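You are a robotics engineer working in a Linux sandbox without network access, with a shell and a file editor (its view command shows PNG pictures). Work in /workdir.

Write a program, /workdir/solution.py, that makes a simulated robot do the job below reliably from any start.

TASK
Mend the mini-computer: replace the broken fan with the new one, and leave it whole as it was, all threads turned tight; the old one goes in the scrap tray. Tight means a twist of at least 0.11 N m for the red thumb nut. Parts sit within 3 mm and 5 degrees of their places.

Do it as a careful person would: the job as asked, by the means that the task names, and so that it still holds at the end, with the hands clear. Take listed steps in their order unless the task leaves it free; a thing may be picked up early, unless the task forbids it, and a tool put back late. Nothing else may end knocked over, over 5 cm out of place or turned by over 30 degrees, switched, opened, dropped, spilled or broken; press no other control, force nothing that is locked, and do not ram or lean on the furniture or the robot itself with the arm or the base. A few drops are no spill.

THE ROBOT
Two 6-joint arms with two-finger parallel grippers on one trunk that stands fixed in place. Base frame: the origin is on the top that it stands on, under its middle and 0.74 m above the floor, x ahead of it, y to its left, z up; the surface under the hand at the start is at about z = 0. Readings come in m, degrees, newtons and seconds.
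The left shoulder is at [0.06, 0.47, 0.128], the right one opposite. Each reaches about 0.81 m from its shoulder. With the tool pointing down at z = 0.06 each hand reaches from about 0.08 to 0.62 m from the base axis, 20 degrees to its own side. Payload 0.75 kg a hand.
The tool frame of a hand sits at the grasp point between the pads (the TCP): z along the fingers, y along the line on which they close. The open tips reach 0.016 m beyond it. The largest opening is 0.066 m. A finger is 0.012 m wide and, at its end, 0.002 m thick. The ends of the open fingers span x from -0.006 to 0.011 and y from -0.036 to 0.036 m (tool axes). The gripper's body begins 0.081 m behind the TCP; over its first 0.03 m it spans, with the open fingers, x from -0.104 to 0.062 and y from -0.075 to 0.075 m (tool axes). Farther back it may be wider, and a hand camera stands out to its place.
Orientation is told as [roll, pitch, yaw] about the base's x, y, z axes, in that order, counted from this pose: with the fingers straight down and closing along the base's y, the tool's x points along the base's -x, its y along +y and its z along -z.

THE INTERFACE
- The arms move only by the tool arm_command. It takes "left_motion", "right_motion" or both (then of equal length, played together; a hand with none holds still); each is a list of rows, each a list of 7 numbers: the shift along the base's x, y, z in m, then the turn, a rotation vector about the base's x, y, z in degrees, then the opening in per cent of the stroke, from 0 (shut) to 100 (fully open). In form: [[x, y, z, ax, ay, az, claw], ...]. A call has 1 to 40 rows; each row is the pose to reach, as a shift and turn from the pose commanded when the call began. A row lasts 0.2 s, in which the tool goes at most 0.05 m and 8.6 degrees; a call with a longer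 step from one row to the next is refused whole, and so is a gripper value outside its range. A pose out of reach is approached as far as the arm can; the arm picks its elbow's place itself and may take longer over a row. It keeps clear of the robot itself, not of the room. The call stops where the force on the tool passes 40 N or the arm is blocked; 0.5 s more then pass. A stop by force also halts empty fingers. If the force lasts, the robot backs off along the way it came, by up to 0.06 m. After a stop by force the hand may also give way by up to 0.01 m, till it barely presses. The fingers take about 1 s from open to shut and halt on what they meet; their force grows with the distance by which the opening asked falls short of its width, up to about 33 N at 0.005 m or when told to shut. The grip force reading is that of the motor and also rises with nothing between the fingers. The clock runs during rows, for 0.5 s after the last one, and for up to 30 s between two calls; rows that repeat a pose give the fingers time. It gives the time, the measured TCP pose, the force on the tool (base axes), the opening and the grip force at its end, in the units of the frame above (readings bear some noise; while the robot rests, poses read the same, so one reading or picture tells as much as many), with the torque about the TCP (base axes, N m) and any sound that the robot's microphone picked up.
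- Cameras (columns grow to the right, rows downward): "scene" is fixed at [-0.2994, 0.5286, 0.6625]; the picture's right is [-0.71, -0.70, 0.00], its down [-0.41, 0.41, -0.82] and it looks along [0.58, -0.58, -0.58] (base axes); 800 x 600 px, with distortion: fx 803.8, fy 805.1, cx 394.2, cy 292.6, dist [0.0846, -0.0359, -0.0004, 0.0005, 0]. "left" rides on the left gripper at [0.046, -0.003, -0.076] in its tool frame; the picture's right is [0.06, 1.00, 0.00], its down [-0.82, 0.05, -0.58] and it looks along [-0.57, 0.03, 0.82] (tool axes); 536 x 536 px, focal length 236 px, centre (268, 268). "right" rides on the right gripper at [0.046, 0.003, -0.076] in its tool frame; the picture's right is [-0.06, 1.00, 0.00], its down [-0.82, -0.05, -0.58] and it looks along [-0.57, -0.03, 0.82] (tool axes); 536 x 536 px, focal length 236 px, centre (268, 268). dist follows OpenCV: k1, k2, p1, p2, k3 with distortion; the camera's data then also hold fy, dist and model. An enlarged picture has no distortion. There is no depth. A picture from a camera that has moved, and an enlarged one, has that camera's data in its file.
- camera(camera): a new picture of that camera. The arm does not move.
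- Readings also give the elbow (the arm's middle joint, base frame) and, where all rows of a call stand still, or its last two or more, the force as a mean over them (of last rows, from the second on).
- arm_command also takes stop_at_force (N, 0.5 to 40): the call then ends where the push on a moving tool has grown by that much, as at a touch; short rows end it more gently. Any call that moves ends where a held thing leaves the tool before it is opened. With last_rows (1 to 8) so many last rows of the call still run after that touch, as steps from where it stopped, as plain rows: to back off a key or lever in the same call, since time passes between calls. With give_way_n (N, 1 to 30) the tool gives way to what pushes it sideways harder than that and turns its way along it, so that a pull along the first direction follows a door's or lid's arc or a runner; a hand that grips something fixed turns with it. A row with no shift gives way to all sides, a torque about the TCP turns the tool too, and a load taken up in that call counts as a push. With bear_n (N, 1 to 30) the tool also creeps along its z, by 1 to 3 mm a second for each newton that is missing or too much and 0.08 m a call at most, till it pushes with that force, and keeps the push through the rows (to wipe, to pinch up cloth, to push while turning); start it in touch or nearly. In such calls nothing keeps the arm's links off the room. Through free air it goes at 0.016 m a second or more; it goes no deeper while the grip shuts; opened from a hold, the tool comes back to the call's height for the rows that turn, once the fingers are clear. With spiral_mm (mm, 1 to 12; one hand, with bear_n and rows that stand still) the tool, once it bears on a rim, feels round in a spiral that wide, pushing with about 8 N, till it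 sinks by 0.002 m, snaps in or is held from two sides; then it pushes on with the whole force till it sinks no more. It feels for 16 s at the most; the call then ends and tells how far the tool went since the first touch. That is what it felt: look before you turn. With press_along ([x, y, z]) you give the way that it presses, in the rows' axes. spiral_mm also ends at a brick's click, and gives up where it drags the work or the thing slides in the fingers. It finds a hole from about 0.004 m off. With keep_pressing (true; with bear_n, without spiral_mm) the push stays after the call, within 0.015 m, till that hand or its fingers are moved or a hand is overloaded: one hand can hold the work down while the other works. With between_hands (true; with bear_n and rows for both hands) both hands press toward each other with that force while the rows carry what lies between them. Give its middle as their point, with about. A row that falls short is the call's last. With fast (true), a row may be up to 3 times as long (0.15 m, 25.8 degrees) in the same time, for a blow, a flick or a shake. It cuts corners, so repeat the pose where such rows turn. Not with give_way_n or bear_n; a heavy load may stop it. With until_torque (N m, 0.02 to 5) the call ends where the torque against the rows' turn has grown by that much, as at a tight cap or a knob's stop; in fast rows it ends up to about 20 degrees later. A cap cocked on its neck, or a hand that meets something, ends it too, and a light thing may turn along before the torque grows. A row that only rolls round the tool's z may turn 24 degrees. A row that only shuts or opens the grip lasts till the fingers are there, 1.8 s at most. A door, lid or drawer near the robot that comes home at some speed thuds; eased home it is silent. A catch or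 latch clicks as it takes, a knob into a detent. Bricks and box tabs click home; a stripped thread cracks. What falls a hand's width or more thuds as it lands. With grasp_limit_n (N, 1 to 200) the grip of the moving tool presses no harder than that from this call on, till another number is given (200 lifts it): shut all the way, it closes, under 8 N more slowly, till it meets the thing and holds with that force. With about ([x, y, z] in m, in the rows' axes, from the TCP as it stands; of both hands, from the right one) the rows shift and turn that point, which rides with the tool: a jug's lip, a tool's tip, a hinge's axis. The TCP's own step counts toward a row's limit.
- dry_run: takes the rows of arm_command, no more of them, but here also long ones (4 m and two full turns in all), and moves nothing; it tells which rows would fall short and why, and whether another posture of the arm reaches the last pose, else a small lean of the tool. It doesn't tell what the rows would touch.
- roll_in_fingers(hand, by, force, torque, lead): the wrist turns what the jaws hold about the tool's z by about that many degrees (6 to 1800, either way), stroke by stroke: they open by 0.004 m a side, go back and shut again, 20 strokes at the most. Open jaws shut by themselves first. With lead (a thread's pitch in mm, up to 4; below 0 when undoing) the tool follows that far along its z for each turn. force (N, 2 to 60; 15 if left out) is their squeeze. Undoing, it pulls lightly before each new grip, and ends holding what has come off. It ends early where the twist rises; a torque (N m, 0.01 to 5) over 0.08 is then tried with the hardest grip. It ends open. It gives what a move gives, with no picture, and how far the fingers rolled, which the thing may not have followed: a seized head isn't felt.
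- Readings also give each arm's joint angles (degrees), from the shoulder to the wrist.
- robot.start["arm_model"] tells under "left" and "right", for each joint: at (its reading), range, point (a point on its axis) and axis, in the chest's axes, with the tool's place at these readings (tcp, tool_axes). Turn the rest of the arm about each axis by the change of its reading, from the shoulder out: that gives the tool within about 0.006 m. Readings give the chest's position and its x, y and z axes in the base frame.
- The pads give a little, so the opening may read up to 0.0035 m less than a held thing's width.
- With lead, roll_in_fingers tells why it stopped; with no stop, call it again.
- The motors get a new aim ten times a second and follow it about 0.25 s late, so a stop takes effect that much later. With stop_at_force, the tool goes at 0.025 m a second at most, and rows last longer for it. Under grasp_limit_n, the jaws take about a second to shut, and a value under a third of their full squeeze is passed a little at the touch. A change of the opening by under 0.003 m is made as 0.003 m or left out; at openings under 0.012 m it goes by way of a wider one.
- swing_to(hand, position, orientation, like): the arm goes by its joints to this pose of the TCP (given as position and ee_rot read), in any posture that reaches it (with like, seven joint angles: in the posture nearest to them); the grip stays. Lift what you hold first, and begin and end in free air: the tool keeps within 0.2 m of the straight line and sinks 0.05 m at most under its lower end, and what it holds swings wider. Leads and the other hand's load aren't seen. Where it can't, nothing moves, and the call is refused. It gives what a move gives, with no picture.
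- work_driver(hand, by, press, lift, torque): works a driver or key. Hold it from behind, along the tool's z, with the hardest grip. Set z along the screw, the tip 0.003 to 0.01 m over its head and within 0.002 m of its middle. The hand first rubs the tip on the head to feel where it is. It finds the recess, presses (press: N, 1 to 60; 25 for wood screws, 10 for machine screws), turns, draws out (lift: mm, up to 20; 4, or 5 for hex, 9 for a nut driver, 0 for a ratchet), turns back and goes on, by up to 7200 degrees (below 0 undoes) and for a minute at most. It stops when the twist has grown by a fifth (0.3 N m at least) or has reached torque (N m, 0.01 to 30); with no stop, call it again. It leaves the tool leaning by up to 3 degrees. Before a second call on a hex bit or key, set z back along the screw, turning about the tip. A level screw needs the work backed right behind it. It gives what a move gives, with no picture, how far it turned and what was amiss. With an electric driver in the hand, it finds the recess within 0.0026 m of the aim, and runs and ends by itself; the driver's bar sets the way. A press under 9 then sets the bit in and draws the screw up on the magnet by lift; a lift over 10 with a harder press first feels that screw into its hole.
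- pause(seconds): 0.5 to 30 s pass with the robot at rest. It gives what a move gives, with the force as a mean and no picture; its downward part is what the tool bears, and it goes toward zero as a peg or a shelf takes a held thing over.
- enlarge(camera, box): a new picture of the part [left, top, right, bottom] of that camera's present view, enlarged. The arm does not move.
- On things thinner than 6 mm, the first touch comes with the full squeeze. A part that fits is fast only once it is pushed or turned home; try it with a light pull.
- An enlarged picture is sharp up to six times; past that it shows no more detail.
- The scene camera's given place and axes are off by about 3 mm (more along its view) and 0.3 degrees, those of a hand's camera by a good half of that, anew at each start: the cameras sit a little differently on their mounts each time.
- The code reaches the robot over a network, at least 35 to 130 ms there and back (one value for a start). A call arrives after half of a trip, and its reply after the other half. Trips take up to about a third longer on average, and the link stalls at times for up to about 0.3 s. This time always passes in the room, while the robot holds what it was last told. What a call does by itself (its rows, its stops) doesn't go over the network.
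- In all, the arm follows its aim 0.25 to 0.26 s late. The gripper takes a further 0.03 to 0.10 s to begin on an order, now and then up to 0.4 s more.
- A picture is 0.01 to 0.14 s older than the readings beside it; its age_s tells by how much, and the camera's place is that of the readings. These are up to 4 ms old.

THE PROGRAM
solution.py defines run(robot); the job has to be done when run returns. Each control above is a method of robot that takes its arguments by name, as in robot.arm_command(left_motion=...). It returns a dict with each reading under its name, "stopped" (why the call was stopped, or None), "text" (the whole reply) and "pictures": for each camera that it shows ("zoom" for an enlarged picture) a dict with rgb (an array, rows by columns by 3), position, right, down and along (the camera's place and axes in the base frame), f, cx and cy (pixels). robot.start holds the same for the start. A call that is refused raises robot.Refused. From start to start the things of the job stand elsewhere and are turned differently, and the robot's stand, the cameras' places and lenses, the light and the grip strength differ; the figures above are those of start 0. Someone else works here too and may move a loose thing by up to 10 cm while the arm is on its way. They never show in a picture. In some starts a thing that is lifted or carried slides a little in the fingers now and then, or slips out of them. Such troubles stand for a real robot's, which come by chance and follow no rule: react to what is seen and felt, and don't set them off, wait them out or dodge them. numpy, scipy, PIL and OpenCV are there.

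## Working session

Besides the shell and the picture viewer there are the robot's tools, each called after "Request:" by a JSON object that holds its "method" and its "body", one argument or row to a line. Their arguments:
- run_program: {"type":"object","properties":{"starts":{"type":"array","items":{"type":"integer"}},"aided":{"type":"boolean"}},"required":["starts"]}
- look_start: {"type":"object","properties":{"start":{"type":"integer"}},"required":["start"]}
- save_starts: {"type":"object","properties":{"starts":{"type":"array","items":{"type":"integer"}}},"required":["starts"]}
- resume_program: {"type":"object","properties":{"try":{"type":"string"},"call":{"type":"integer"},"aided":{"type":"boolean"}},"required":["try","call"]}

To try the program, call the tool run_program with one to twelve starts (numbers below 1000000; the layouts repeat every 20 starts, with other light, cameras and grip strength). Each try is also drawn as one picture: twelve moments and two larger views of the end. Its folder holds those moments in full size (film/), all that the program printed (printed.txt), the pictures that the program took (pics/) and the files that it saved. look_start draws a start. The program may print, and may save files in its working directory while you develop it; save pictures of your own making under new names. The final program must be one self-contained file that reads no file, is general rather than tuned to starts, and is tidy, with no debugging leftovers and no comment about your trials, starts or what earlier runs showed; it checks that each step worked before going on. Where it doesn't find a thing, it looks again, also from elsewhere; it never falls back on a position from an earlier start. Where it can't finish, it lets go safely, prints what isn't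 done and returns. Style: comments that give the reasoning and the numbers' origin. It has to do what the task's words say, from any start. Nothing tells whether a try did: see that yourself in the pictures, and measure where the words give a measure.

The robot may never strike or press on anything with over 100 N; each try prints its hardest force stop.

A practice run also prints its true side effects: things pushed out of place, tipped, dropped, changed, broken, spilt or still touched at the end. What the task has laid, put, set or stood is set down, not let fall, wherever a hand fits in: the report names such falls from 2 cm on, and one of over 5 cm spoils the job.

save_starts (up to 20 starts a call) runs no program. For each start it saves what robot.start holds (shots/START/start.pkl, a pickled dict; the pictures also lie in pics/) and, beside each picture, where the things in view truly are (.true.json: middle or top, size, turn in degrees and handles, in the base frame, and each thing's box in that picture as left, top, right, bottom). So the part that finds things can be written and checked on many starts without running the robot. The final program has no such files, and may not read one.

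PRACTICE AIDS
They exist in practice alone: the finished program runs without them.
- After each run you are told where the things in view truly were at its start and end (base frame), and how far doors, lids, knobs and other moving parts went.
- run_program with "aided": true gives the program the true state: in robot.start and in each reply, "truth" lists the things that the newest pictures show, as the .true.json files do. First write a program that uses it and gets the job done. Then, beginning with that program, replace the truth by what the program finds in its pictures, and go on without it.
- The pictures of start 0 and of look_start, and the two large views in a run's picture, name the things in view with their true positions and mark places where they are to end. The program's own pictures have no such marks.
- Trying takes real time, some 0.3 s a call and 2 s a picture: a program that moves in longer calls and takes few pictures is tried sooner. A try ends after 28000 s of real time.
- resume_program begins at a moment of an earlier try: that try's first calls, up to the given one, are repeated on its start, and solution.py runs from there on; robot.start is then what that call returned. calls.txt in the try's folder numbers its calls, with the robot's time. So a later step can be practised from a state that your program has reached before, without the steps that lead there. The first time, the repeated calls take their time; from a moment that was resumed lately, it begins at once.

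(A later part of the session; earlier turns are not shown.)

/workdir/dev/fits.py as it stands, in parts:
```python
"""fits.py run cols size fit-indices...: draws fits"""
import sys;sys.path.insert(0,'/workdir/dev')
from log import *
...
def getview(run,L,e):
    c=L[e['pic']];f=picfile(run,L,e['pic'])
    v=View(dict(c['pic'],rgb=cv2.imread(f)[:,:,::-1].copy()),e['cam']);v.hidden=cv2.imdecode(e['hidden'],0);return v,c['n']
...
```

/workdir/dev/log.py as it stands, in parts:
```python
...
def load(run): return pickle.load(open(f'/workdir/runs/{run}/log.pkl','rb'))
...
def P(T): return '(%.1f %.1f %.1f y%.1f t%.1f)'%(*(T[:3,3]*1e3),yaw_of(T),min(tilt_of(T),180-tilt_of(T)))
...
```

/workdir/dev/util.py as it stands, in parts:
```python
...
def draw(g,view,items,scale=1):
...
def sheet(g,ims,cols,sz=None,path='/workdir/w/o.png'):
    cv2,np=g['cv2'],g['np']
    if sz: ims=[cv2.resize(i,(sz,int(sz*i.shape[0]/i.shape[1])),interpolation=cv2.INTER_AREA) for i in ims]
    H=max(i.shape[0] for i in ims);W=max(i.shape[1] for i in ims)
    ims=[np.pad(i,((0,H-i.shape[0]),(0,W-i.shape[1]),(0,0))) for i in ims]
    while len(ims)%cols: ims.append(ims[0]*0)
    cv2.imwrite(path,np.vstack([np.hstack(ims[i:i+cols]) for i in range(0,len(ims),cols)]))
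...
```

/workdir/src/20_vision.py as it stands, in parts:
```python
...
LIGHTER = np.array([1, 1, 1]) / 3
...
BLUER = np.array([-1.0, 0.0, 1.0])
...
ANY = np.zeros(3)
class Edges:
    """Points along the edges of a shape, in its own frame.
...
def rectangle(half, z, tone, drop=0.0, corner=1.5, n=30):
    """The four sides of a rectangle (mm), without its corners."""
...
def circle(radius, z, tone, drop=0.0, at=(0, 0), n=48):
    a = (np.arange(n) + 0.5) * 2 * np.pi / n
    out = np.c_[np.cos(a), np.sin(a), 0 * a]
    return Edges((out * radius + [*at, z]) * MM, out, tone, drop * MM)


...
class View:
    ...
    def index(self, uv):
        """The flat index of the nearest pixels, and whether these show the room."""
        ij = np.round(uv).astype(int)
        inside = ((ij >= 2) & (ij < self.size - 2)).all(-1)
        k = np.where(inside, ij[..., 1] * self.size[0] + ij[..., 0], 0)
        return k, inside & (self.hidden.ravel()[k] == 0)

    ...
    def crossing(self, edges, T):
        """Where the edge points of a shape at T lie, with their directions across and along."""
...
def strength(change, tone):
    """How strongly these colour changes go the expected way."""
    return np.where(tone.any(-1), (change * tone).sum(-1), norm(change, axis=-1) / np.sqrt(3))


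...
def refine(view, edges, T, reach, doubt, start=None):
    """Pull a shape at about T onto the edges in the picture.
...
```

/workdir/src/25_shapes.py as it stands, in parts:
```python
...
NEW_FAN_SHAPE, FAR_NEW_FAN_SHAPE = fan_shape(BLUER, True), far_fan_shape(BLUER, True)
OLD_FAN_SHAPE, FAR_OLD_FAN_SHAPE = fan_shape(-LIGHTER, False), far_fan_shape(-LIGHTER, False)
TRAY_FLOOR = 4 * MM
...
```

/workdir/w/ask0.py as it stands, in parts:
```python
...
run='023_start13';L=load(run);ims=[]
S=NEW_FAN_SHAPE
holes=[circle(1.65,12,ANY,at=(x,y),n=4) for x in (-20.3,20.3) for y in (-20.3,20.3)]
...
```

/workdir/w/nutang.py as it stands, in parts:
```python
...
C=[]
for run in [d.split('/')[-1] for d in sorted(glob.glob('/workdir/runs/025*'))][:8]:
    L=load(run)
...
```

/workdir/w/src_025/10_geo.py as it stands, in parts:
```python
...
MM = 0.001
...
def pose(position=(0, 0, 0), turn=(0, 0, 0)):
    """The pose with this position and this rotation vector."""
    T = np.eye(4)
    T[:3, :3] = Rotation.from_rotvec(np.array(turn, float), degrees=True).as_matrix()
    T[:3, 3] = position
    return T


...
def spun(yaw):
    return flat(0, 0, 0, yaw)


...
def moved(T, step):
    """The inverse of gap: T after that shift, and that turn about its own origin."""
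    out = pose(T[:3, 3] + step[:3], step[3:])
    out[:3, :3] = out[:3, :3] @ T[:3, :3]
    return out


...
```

View /workdir/w/o.png

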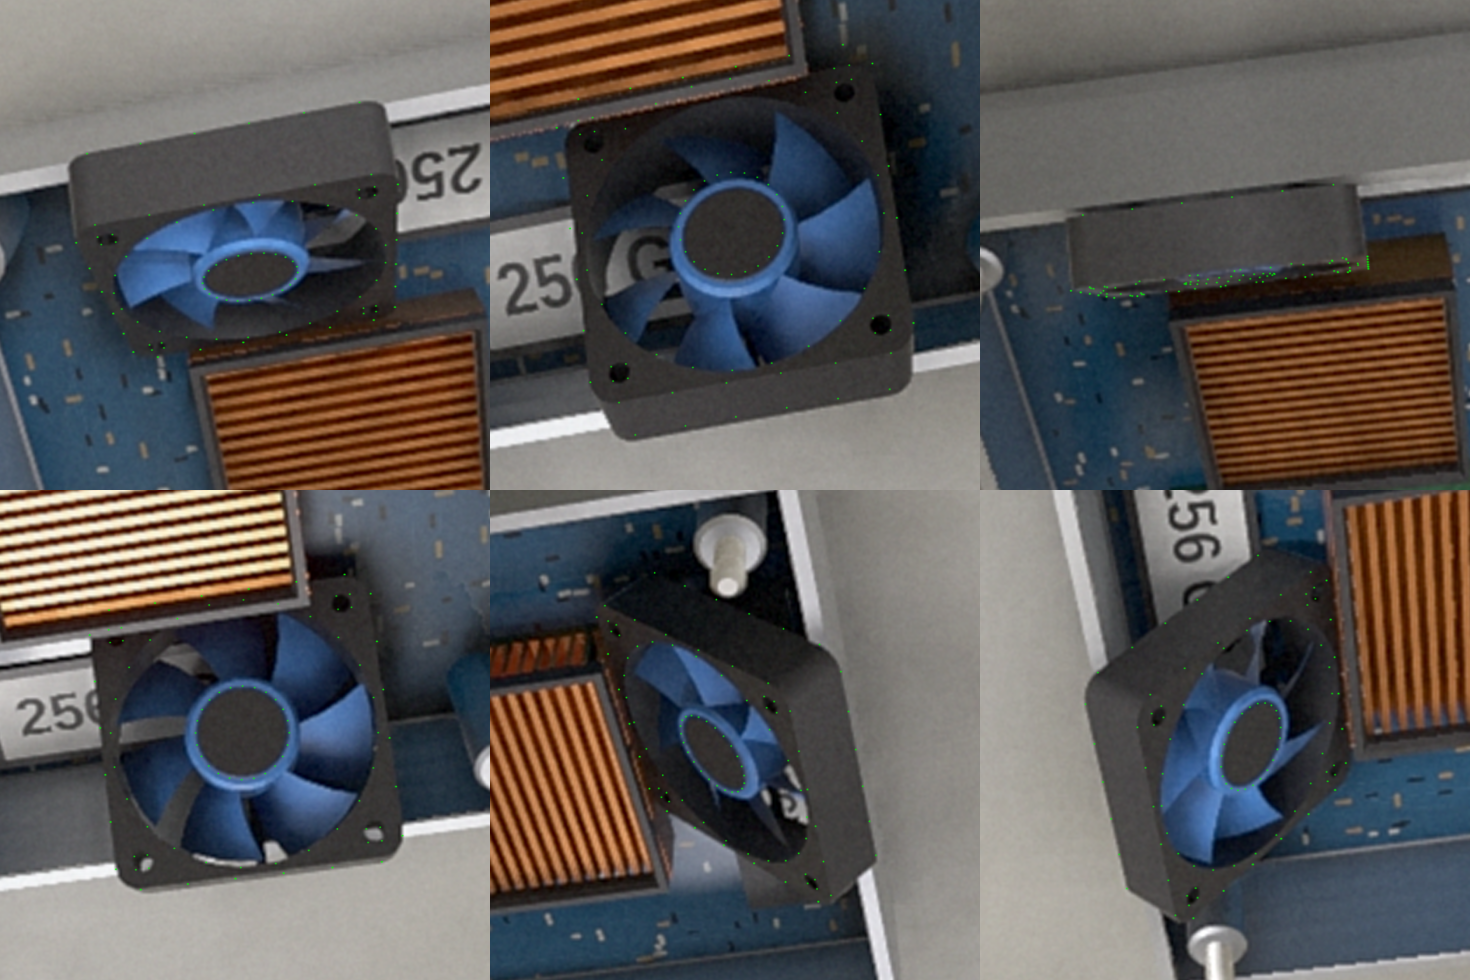

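```bash
cd /workdir && cat > w/fancal.py <<'E'
import sys;sys.path.insert(0,'/workdir/dev')
from fits import *
holes=[circle(1.65,12,LIGHTER,at=(x,y),n=8) for x in (-20.3,20.3) for y in (-20.3,20.3)]
F=sum(holes,rectangle(25,12,ANY,corner=5,n=12)+circle(23.4,12,ANY,n=32))
def stren(v,E,T):
    p,uv,ac,al=v.crossing(E,T);g=lambda k:cv2.remap(v.smooth,(uv+k*ac)[:,None].astype(np.float32),None,cv2.INTER_LINEAR)[:,0]
    a,b=g(-.7),g(.7);s=strength((b-a)/(a+b)*2,E.tone);seen=v.index(uv)[1]
    return np.sqrt(np.maximum(s[seen],0)).mean() if seen.any() else 0
for shape,tone in (('NEW_FAN_SHAPE',BLUER),('OLD_FAN_SHAPE',-LIGHTER)):
    V=[]
    for run in [d.split('/')[-1] for d in sorted(glob.glob('/workdir/runs/025*'))]:
        L=load(run);k=0
        for i,e in enumerate(L):
            if e['kind']=='fit' and e['shape']==shape and e['match']>.65 and e['shown']>.8 and e['doubt'] is not None:
                k+=1
                if k%3: continue
                v,n=getview(run,L,e);f=refine(v,F,e['pose'],.0006,[.002,.002,.003,2,2,2]);V.append((v,f.pose,e['match']))
    print(shape,len(V),np.percentile([x[2] for x in V],[10,50,90]))
    for name,mk,rs,zs in (('label',lambda r,z:circle(r,z,tone,n=32),np.arange(7.4,8.8,.2),np.arange(9.5,12.6,.5)),
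                          ('hub',lambda r,z:circle(r,z,ANY,n=32),np.arange(9.2,11,.2),np.arange(9,12.6,.5)),
                          ('open',lambda r,z:circle(r,z,ANY,n=32),np.arange(23,24,.2),np.arange(11,12.6,.5)),
                          ('hole',lambda r,z:sum([circle(r,12,LIGHTER,at=(x*z,y*z),n=8) for x,y in((1,-1),(-1,1),(-1,-1))],circle(r,12,LIGHTER,at=(z,z),n=8)),np.arange(1.3,2.1,.15),np.arange(20,20.8,.15))):
        M=np.array([[np.mean([stren(v,mk(r,z),T) for v,T,m in V]) for r in rs] for z in zs]);i,j=np.unravel_index(M.argmax(),M.shape);print(name,'r %.2f z %.2f  %.3f'%(rs[j],zs[i],M.max()))
        if name in('label','hub'): print(rs);print(np.c_[zs,M])
E
python3 w/fancal.py
```

```text
NEW_FAN_SHAPE 23 [0.67 0.75 0.81]
label r 7.60 z 11.50  0.543
[7.4 7.6 7.8 8.  8.2 8.4 8.6 8.8]
[[ 9.5   0.37  0.4   0.41  0.42  0.41  0.39  0.34  0.31]
 [10.    0.42  0.45  0.46  0.46  0.44  0.4   0.34  0.29]
 [10.5   0.47  0.5   0.5   0.48  0.44  0.38  0.33  0.28]
 [11.    0.5   0.53  0.53  0.49  0.42  0.36  0.31  0.27]
 [11.5   0.52  0.54  0.54  0.49  0.4   0.34  0.3   0.27]
 [12.    0.5   0.52  0.52  0.47  0.39  0.34  0.3   0.27]
 [12.5   0.46  0.48  0.48  0.45  0.39  0.34  0.31  0.29]]
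hub r 10.20 z 10.50  0.514
[ 9.2  9.4  9.6  9.8 10.  10.2 10.4 10.6 10.8 11. ]
[[ 9.    0.44  0.46  0.46  0.46  0.43  0.4   0.39  0.38  0.36  0.34]
 [ 9.5   0.42  0.43  0.43  0.44  0.44  0.45  0.43  0.4   0.36  0.33]
 [10.    0.38  0.38  0.4   0.43  0.48  0.5   0.47  0.41  0.35  0.31]
 [10.5   0.34  0.36  0.4   0.45  0.5   0.51  0.47  0.41  0.34  0.28]
 [11.    0.35  0.4   0.42  0.45  0.49  0.5   0.46  0.4   0.33  0.27]
 [11.5   0.39  0.43  0.43  0.44  0.46  0.45  0.42  0.38  0.33  0.28]
 [12.    0.41  0.44  0.43  0.42  0.41  0.4   0.38  0.36  0.33  0.29]
 [12.5   0.41  0.42  0.41  0.39  0.37  0.35  0.34  0.33  0.32  0.31]]
open r 23.20 z 12.00  0.541
hole r 1.45 z 20.30  0.718
OLD_FAN_SHAPE 31 [0.77 0.89 0.97]
label r 8.20 z 12.00  0.457
[7.4 7.6 7.8 8.  8.2 8.4 8.6 8.8]
[[ 9.5   0.21  0.24  0.27  0.29  0.31  0.32  0.34  0.36]
 [10.    0.2   0.25  0.29  0.33  0.35  0.36  0.36  0.37]
 [10.5   0.19  0.25  0.32  0.37  0.4   0.4   0.39  0.38]
 [11.    0.18  0.27  0.35  0.41  0.44  0.43  0.41  0.38]
 [11.5   0.19  0.28  0.37  0.43  0.46  0.45  0.42  0.4 ]
 [12.    0.21  0.3   0.37  0.43  0.46  0.45  0.43  0.42]
 [12.5   0.23  0.31  0.37  0.42  0.45  0.45  0.45  0.44]]
hub r 10.00 z 10.00  0.534
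[ 9.2  9.4  9.6  9.8 10.  10.2 10.4 10.6 10.8 11. ]
[[ 9.    0.42  0.46  0.49  0.5   0.5   0.48  0.45  0.41  0.38  0.35]
 [ 9.5   0.41  0.45  0.48  0.51  0.52  0.51  0.47  0.42  0.37  0.33]
 [10.    0.4   0.43  0.47  0.51  0.53  0.53  0.48  0.42  0.35  0.3 ]
 [10.5   0.4   0.42  0.47  0.51  0.53  0.53  0.48  0.41  0.34  0.28]
 [11.    0.4   0.43  0.46  0.49  0.51  0.51  0.47  0.41  0.33  0.27]
 [11.5   0.42  0.44  0.45  0.47  0.48  0.47  0.45  0.39  0.33  0.27]
 [12.    0.42  0.43  0.44  0.43  0.43  0.43  0.42  0.38  0.33  0.28]
 [12.5   0.42  0.42  0.41  0.4   0.4   0.39  0.38  0.36  0.33  0.29]]
open r 23.20 z 12.00  0.623
hole r 1.30 z 20.15  0.798
```

```bash
cd /workdir && cat > w/fancal.py <<'E'
import sys;sys.path.insert(0,'/workdir/dev')
from fits import *
holes=[circle(1.65,12,LIGHTER,at=(x,y),n=8) for x in (-20.3,20.3) for y in (-20.3,20.3)]
F=sum(holes,rectangle(25,12,ANY,corner=5,n=12)+circle(23.4,12,ANY,n=32))
def stren(v,E,T): return refine(v,E,T,.0001,[1e-7]*3+[1e-4]*3).match
for shape,tones in (('NEW_FAN_SHAPE',(BLUER,LIGHTER)),('OLD_FAN_SHAPE',(-LIGHTER,))):
    V=[]
    for run in [d.split('/')[-1] for d in sorted(glob.glob('/workdir/runs/025*'))]:
        L=load(run);k=0
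        for i,e in enumerate(L):
            if e['kind']=='fit' and e['shape']==shape and e['match']>.65 and e['shown']>.8 and e['doubt'] is not None:
                k+=1
                if k%5: continue
                v,n=getview(run,L,e);f=refine(v,F,e['pose'],.0006,[.002,.002,.003,2,2,2]);V.append((v,f.pose,e['match']))
    print(shape,len(V),np.percentile([x[2] for x in V],[10,50,90]))
    for name,mk,rs,zs in [('label',lambda r,z,t=t:circle(r,z,t,n=32),np.arange(7.6,8.5,.2),np.arange(11,12.1,.5)) for t in tones]+[
                          ('hub',lambda r,z:circle(r,z,-LIGHTER,n=32),np.arange(9.8,10.5,.2),np.arange(10,11.1,.5)),
                          ('open',lambda r,z:circle(r,z,ANY,n=32),np.arange(23,23.7,.2),[12]),
                          ('rect',lambda r,z:rectangle(r,z,ANY,corner=5,n=8),np.arange(24.7,25.4,.15),[12]),
                          ('hole',lambda r,z:sum([circle(r,12,LIGHTER,at=(x*z,y*z),n=8) for x,y in((1,-1),(-1,1),(-1,-1))],circle(r,12,LIGHTER,at=(z,z),n=8)),np.arange(1.35,1.9,.15),[20.15,20.3])]:
        M=np.array([[np.mean([stren(v,mk(r,z),T) for v,T,m in V]) for r in rs] for z in zs]);print(name,rs);print(np.c_[zs,M])
E
python3 w/fancal.py
```

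```text
NEW_FAN_SHAPE 12 [0.66 0.72 0.79]
label [7.6 7.8 8.  8.2 8.4]
[[11.    0.65  0.82  0.68  0.38  0.17]
 [11.5   0.77  0.92  0.72  0.23  0.06]
 [12.    0.73  0.77  0.62  0.22  0.1 ]]
label [7.6 7.8 8.  8.2 8.4]
[[11.    0.24  0.51  0.89  0.9   0.59]
 [11.5   0.11  0.8   0.96  0.99  0.67]
 [12.    0.37  0.64  0.95  0.93  0.48]]
hub [ 9.8 10.  10.2 10.4]
[[10.    0.54  0.66  0.68  0.43]
 [10.5   0.61  0.78  0.72  0.43]
 [11.    0.59  0.74  0.61  0.35]]
open [23.  23.2 23.4 23.6]
[[12.    0.52  0.89  0.9   0.74]]
rect [24.7  24.85 25.   25.15 25.3 ]
[[12.    0.46  0.78  0.87  0.88  0.69]]
hole [1.35 1.5  1.65 1.8 ]
[[20.15  0.92  0.95  0.79  0.43]
 [20.3   0.89  0.96  0.8   0.45]]
OLD_FAN_SHAPE 12 [0.84 0.9  0.96]
label [7.6 7.8 8.  8.2 8.4]
[[11.    0.11  0.45  0.62  0.74  0.62]
 [11.5   0.02  0.32  0.76  0.85  0.81]
 [12.    0.01  0.35  0.79  0.87  0.86]]
hub [ 9.8 10.  10.2 10.4]
[[10.    0.75  0.71  0.56  0.17]
 [10.5   0.74  0.7   0.54  0.22]
 [11.    0.57  0.6   0.45  0.3 ]]
open [23.  23.2 23.4 23.6]
[[12.    0.72  1.    1.    0.85]]
rect [24.7  24.85 25.   25.15 25.3 ]
[[12.    0.56  0.89  0.9   0.9   0.78]]
hole [1.35 1.5  1.65 1.8 ]
[[20.15  0.99  0.98  0.85  0.45]
 [20.3   0.99  0.98  0.79  0.48]]
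```

```bash
cd /workdir && cat > w/cal2.py <<'E'
import sys;sys.path.insert(0,'/workdir/dev')
from fits import *
def stren(v,E,T): return refine(v,E,T,.0001,[1e-7]*3+[1e-4]*3).match
def table(V,name,mk,rs,zs):
    M=np.array([[np.mean([stren(v,mk(r,z),T) for v,T in V]) for r in rs] for z in zs]);print(name,np.array(rs));print(np.c_[zs,M])
V=[];ms=[]
for run in [d.split('/')[-1] for d in sorted(glob.glob('/workdir/runs/025*'))]:
    L=load(run);k=0
    for i,e in enumerate(L):
        if e['kind']=='fit' and e['shape']=='DUCT_SHAPE' and e['shown']>.8 and e['doubt'] is not None:
            k+=1;ms.append(e['match'])
            if k%5==1: V.append((getview(run,L,e)[0],e['pose']))
print(len(V),np.percentile(ms,[0,10,50,90]))
table(V,'inner',lambda r,z:circle(r,z,LIGHTER,n=32),np.arange(20.6,21.5,.2),[16.5,17,17.5])
table(V,'outer',lambda r,z:circle(r,z,-LIGHTER,n=32),np.arange(23.3,24.2,.2),[16.5,17,17.5])
table(V,'foot',lambda r,z:rectangle(r,z,ANY,drop=z,n=16),np.arange(27.1,28,.2),[5,5.5,6])
def under(run,ids,E,h):
    L=load(run);V=[];rng=np.random.default_rng(0)
    for i in ids:
        e=L[i];v=getview(run,L,e)[0];d=[.005,.005,.004,3,3,4]
        Ts=[e['pose']@spun(0)@pose((0,0,h),(180,0,0))]
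        b=max((refine(v,E,moved(Ts[0],rng.normal(size=6)*d),.005,d) for k in range(40)),key=lambda f:f.match);b=refine(v,E,b.pose,.0006,d);V.append((v,b.pose));print(i,P(b.pose),b.match)
    return V
def struts(w,z):
    p=[];o=[]
    for a in range(4):
        R=spun(90*a)[:3,:3]
        for s in (-1,1):
            for x in (4,7.5,13,17,21): p.append(R@[x,s*w,z]);o.append(R@[0,s,0])
    return Edges(np.array(p)*MM,o,ANY)
F=sum([circle(1.5,0,LIGHTER,at=(x,y),n=8) for x in (-20.25,20.25) for y in (-20.25,20.25)],rectangle(25,0,ANY,corner=5,n=12)+circle(23.3,0,ANY,n=32))
ims=[]
for ids in ((688,695,702,707),(787,794,801,806)):
    V=under('026_start1',ids,F,.012)
    table(V,'struts',struts,[.9,1.05,1.2,1.35,1.5],[0,.3])
    table(V,'hub',lambda r,z:circle(r,z,-LIGHTER,n=32),np.arange(9.2,10.5,.2),[1,1.5,2,2.5,3])
    ims+=[draw(G,v,[(F,T)],1) for v,T in V]
F=rectangle(27.5,0,-LIGHTER,drop=-5.5,n=16)+circle(21,4,LIGHTER,n=32)
V=under('026_start3',(768,775,782,787),F,.017)
table(V,'hole',lambda r,z:circle(r,z,LIGHTER,n=32),np.arange(20.6,21.5,.2),[3,3.5,4,4.5])
table(V,'rim',lambda r,z:rectangle(r,z,ANY,n=16),np.arange(25.2,26.3,.2),[0])
ims+=[draw(G,v,[(F,T)],1) for v,T in V];sheet(G,ims,4,370)
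E
python3 w/cal2.py
```

```text
16 [0.67 0.73 0.84 0.93]
inner [20.6 20.8 21.  21.2 21.4]
[[16.5   0.6   0.97  0.98  0.61  0.28]
 [17.    0.68  0.94  0.91  0.51  0.06]
 [17.5   0.69  0.86  0.69  0.35  0.11]]
outer [23.3 23.5 23.7 23.9 24.1]
[[16.5   0.24  0.8   0.87  0.66  0.45]
 [17.    0.47  0.82  0.79  0.63  0.34]
 [17.5   0.53  0.69  0.72  0.46  0.28]]
foot [27.1 27.3 27.5 27.7 27.9]
[[5.   0.21 0.38 0.72 0.73 0.64]
 [5.5  0.32 0.62 0.79 0.71 0.54]
 [6.   0.51 0.71 0.8  0.59 0.4 ]]
688 (440.5 426.5 12.0 y-35.9 t0.0) 1.0
695 (440.2 426.8 11.9 y44.9 t0.2) 0.9642857142857143
702 (440.3 429.5 13.7 y34.2 t0.2) 0.9910714285714286
707 (442.8 425.7 11.7 y-51.5 t0.5) 1.0
struts [0.9  1.05 1.2  1.35 1.5 ]
[[0.   0.97 1.   1.   0.23 0.08]
 [0.3  0.75 0.99 0.78 0.42 0.2 ]]
hub [ 9.2  9.4  9.6  9.8 10.  10.2 10.4]
[[1.   0.26 0.26 0.28 0.41 0.94 0.87 0.17]
 [1.5  0.19 0.2  0.34 0.57 0.71 0.56 0.36]
 [2.   0.18 0.21 0.37 0.49 0.45 0.4  0.37]
 [2.5  0.16 0.23 0.36 0.38 0.28 0.28 0.36]
 [3.   0.17 0.31 0.32 0.26 0.21 0.23 0.27]]
787 (280.9 92.3 12.7 y154.3 t0.5) 0.9464285714285714
794 (280.3 92.5 12.4 y-171.0 t0.5) 0.9821428571428571
801 (278.8 95.9 13.3 y99.2 t0.6) 0.9910714285714286
806 (282.1 92.0 12.1 y76.1 t0.3) 0.9910714285714286
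struts [0.9  1.05 1.2  1.35 1.5 ]
[[0.   0.93 0.97 0.97 0.24 0.15]
 [0.3  0.72 0.91 0.69 0.51 0.24]]
hub [ 9.2  9.4  9.6  9.8 10.  10.2 10.4]
[[1.   0.31 0.36 0.3  0.44 0.93 0.89 0.25]
 [1.5  0.22 0.27 0.4  0.56 0.7  0.59 0.41]
 [2.   0.22 0.32 0.35 0.48 0.5  0.45 0.47]
 [2.5  0.23 0.28 0.38 0.36 0.34 0.34 0.37]
 [3.   0.19 0.26 0.35 0.34 0.3  0.33 0.33]]
768 (479.7 458.0 19.3 y-111.0 t0.5) 0.9375
775 (479.5 457.8 18.4 y-42.8 t0.5) 0.9270833333333334
782 (480.2 463.0 17.9 y-149.0 t0.5) 0.9270833333333334
787 (482.2 457.0 18.3 y-94.6 t0.2) 0.9791666666666666
hole [20.6 20.8 21.  21.2 21.4]
[[3.   0.3  0.33 0.31 0.3  0.16]
 [3.5  0.47 0.52 0.52 0.33 0.12]
 [4.   0.44 0.88 0.84 0.34 0.02]
 [4.5  0.33 0.82 0.87 0.48 0.21]]
rim [25.2 25.4 25.6 25.8 26.  26.2]
[[0.   0.48 0.29 0.16 0.18 0.1  0.78]]
```

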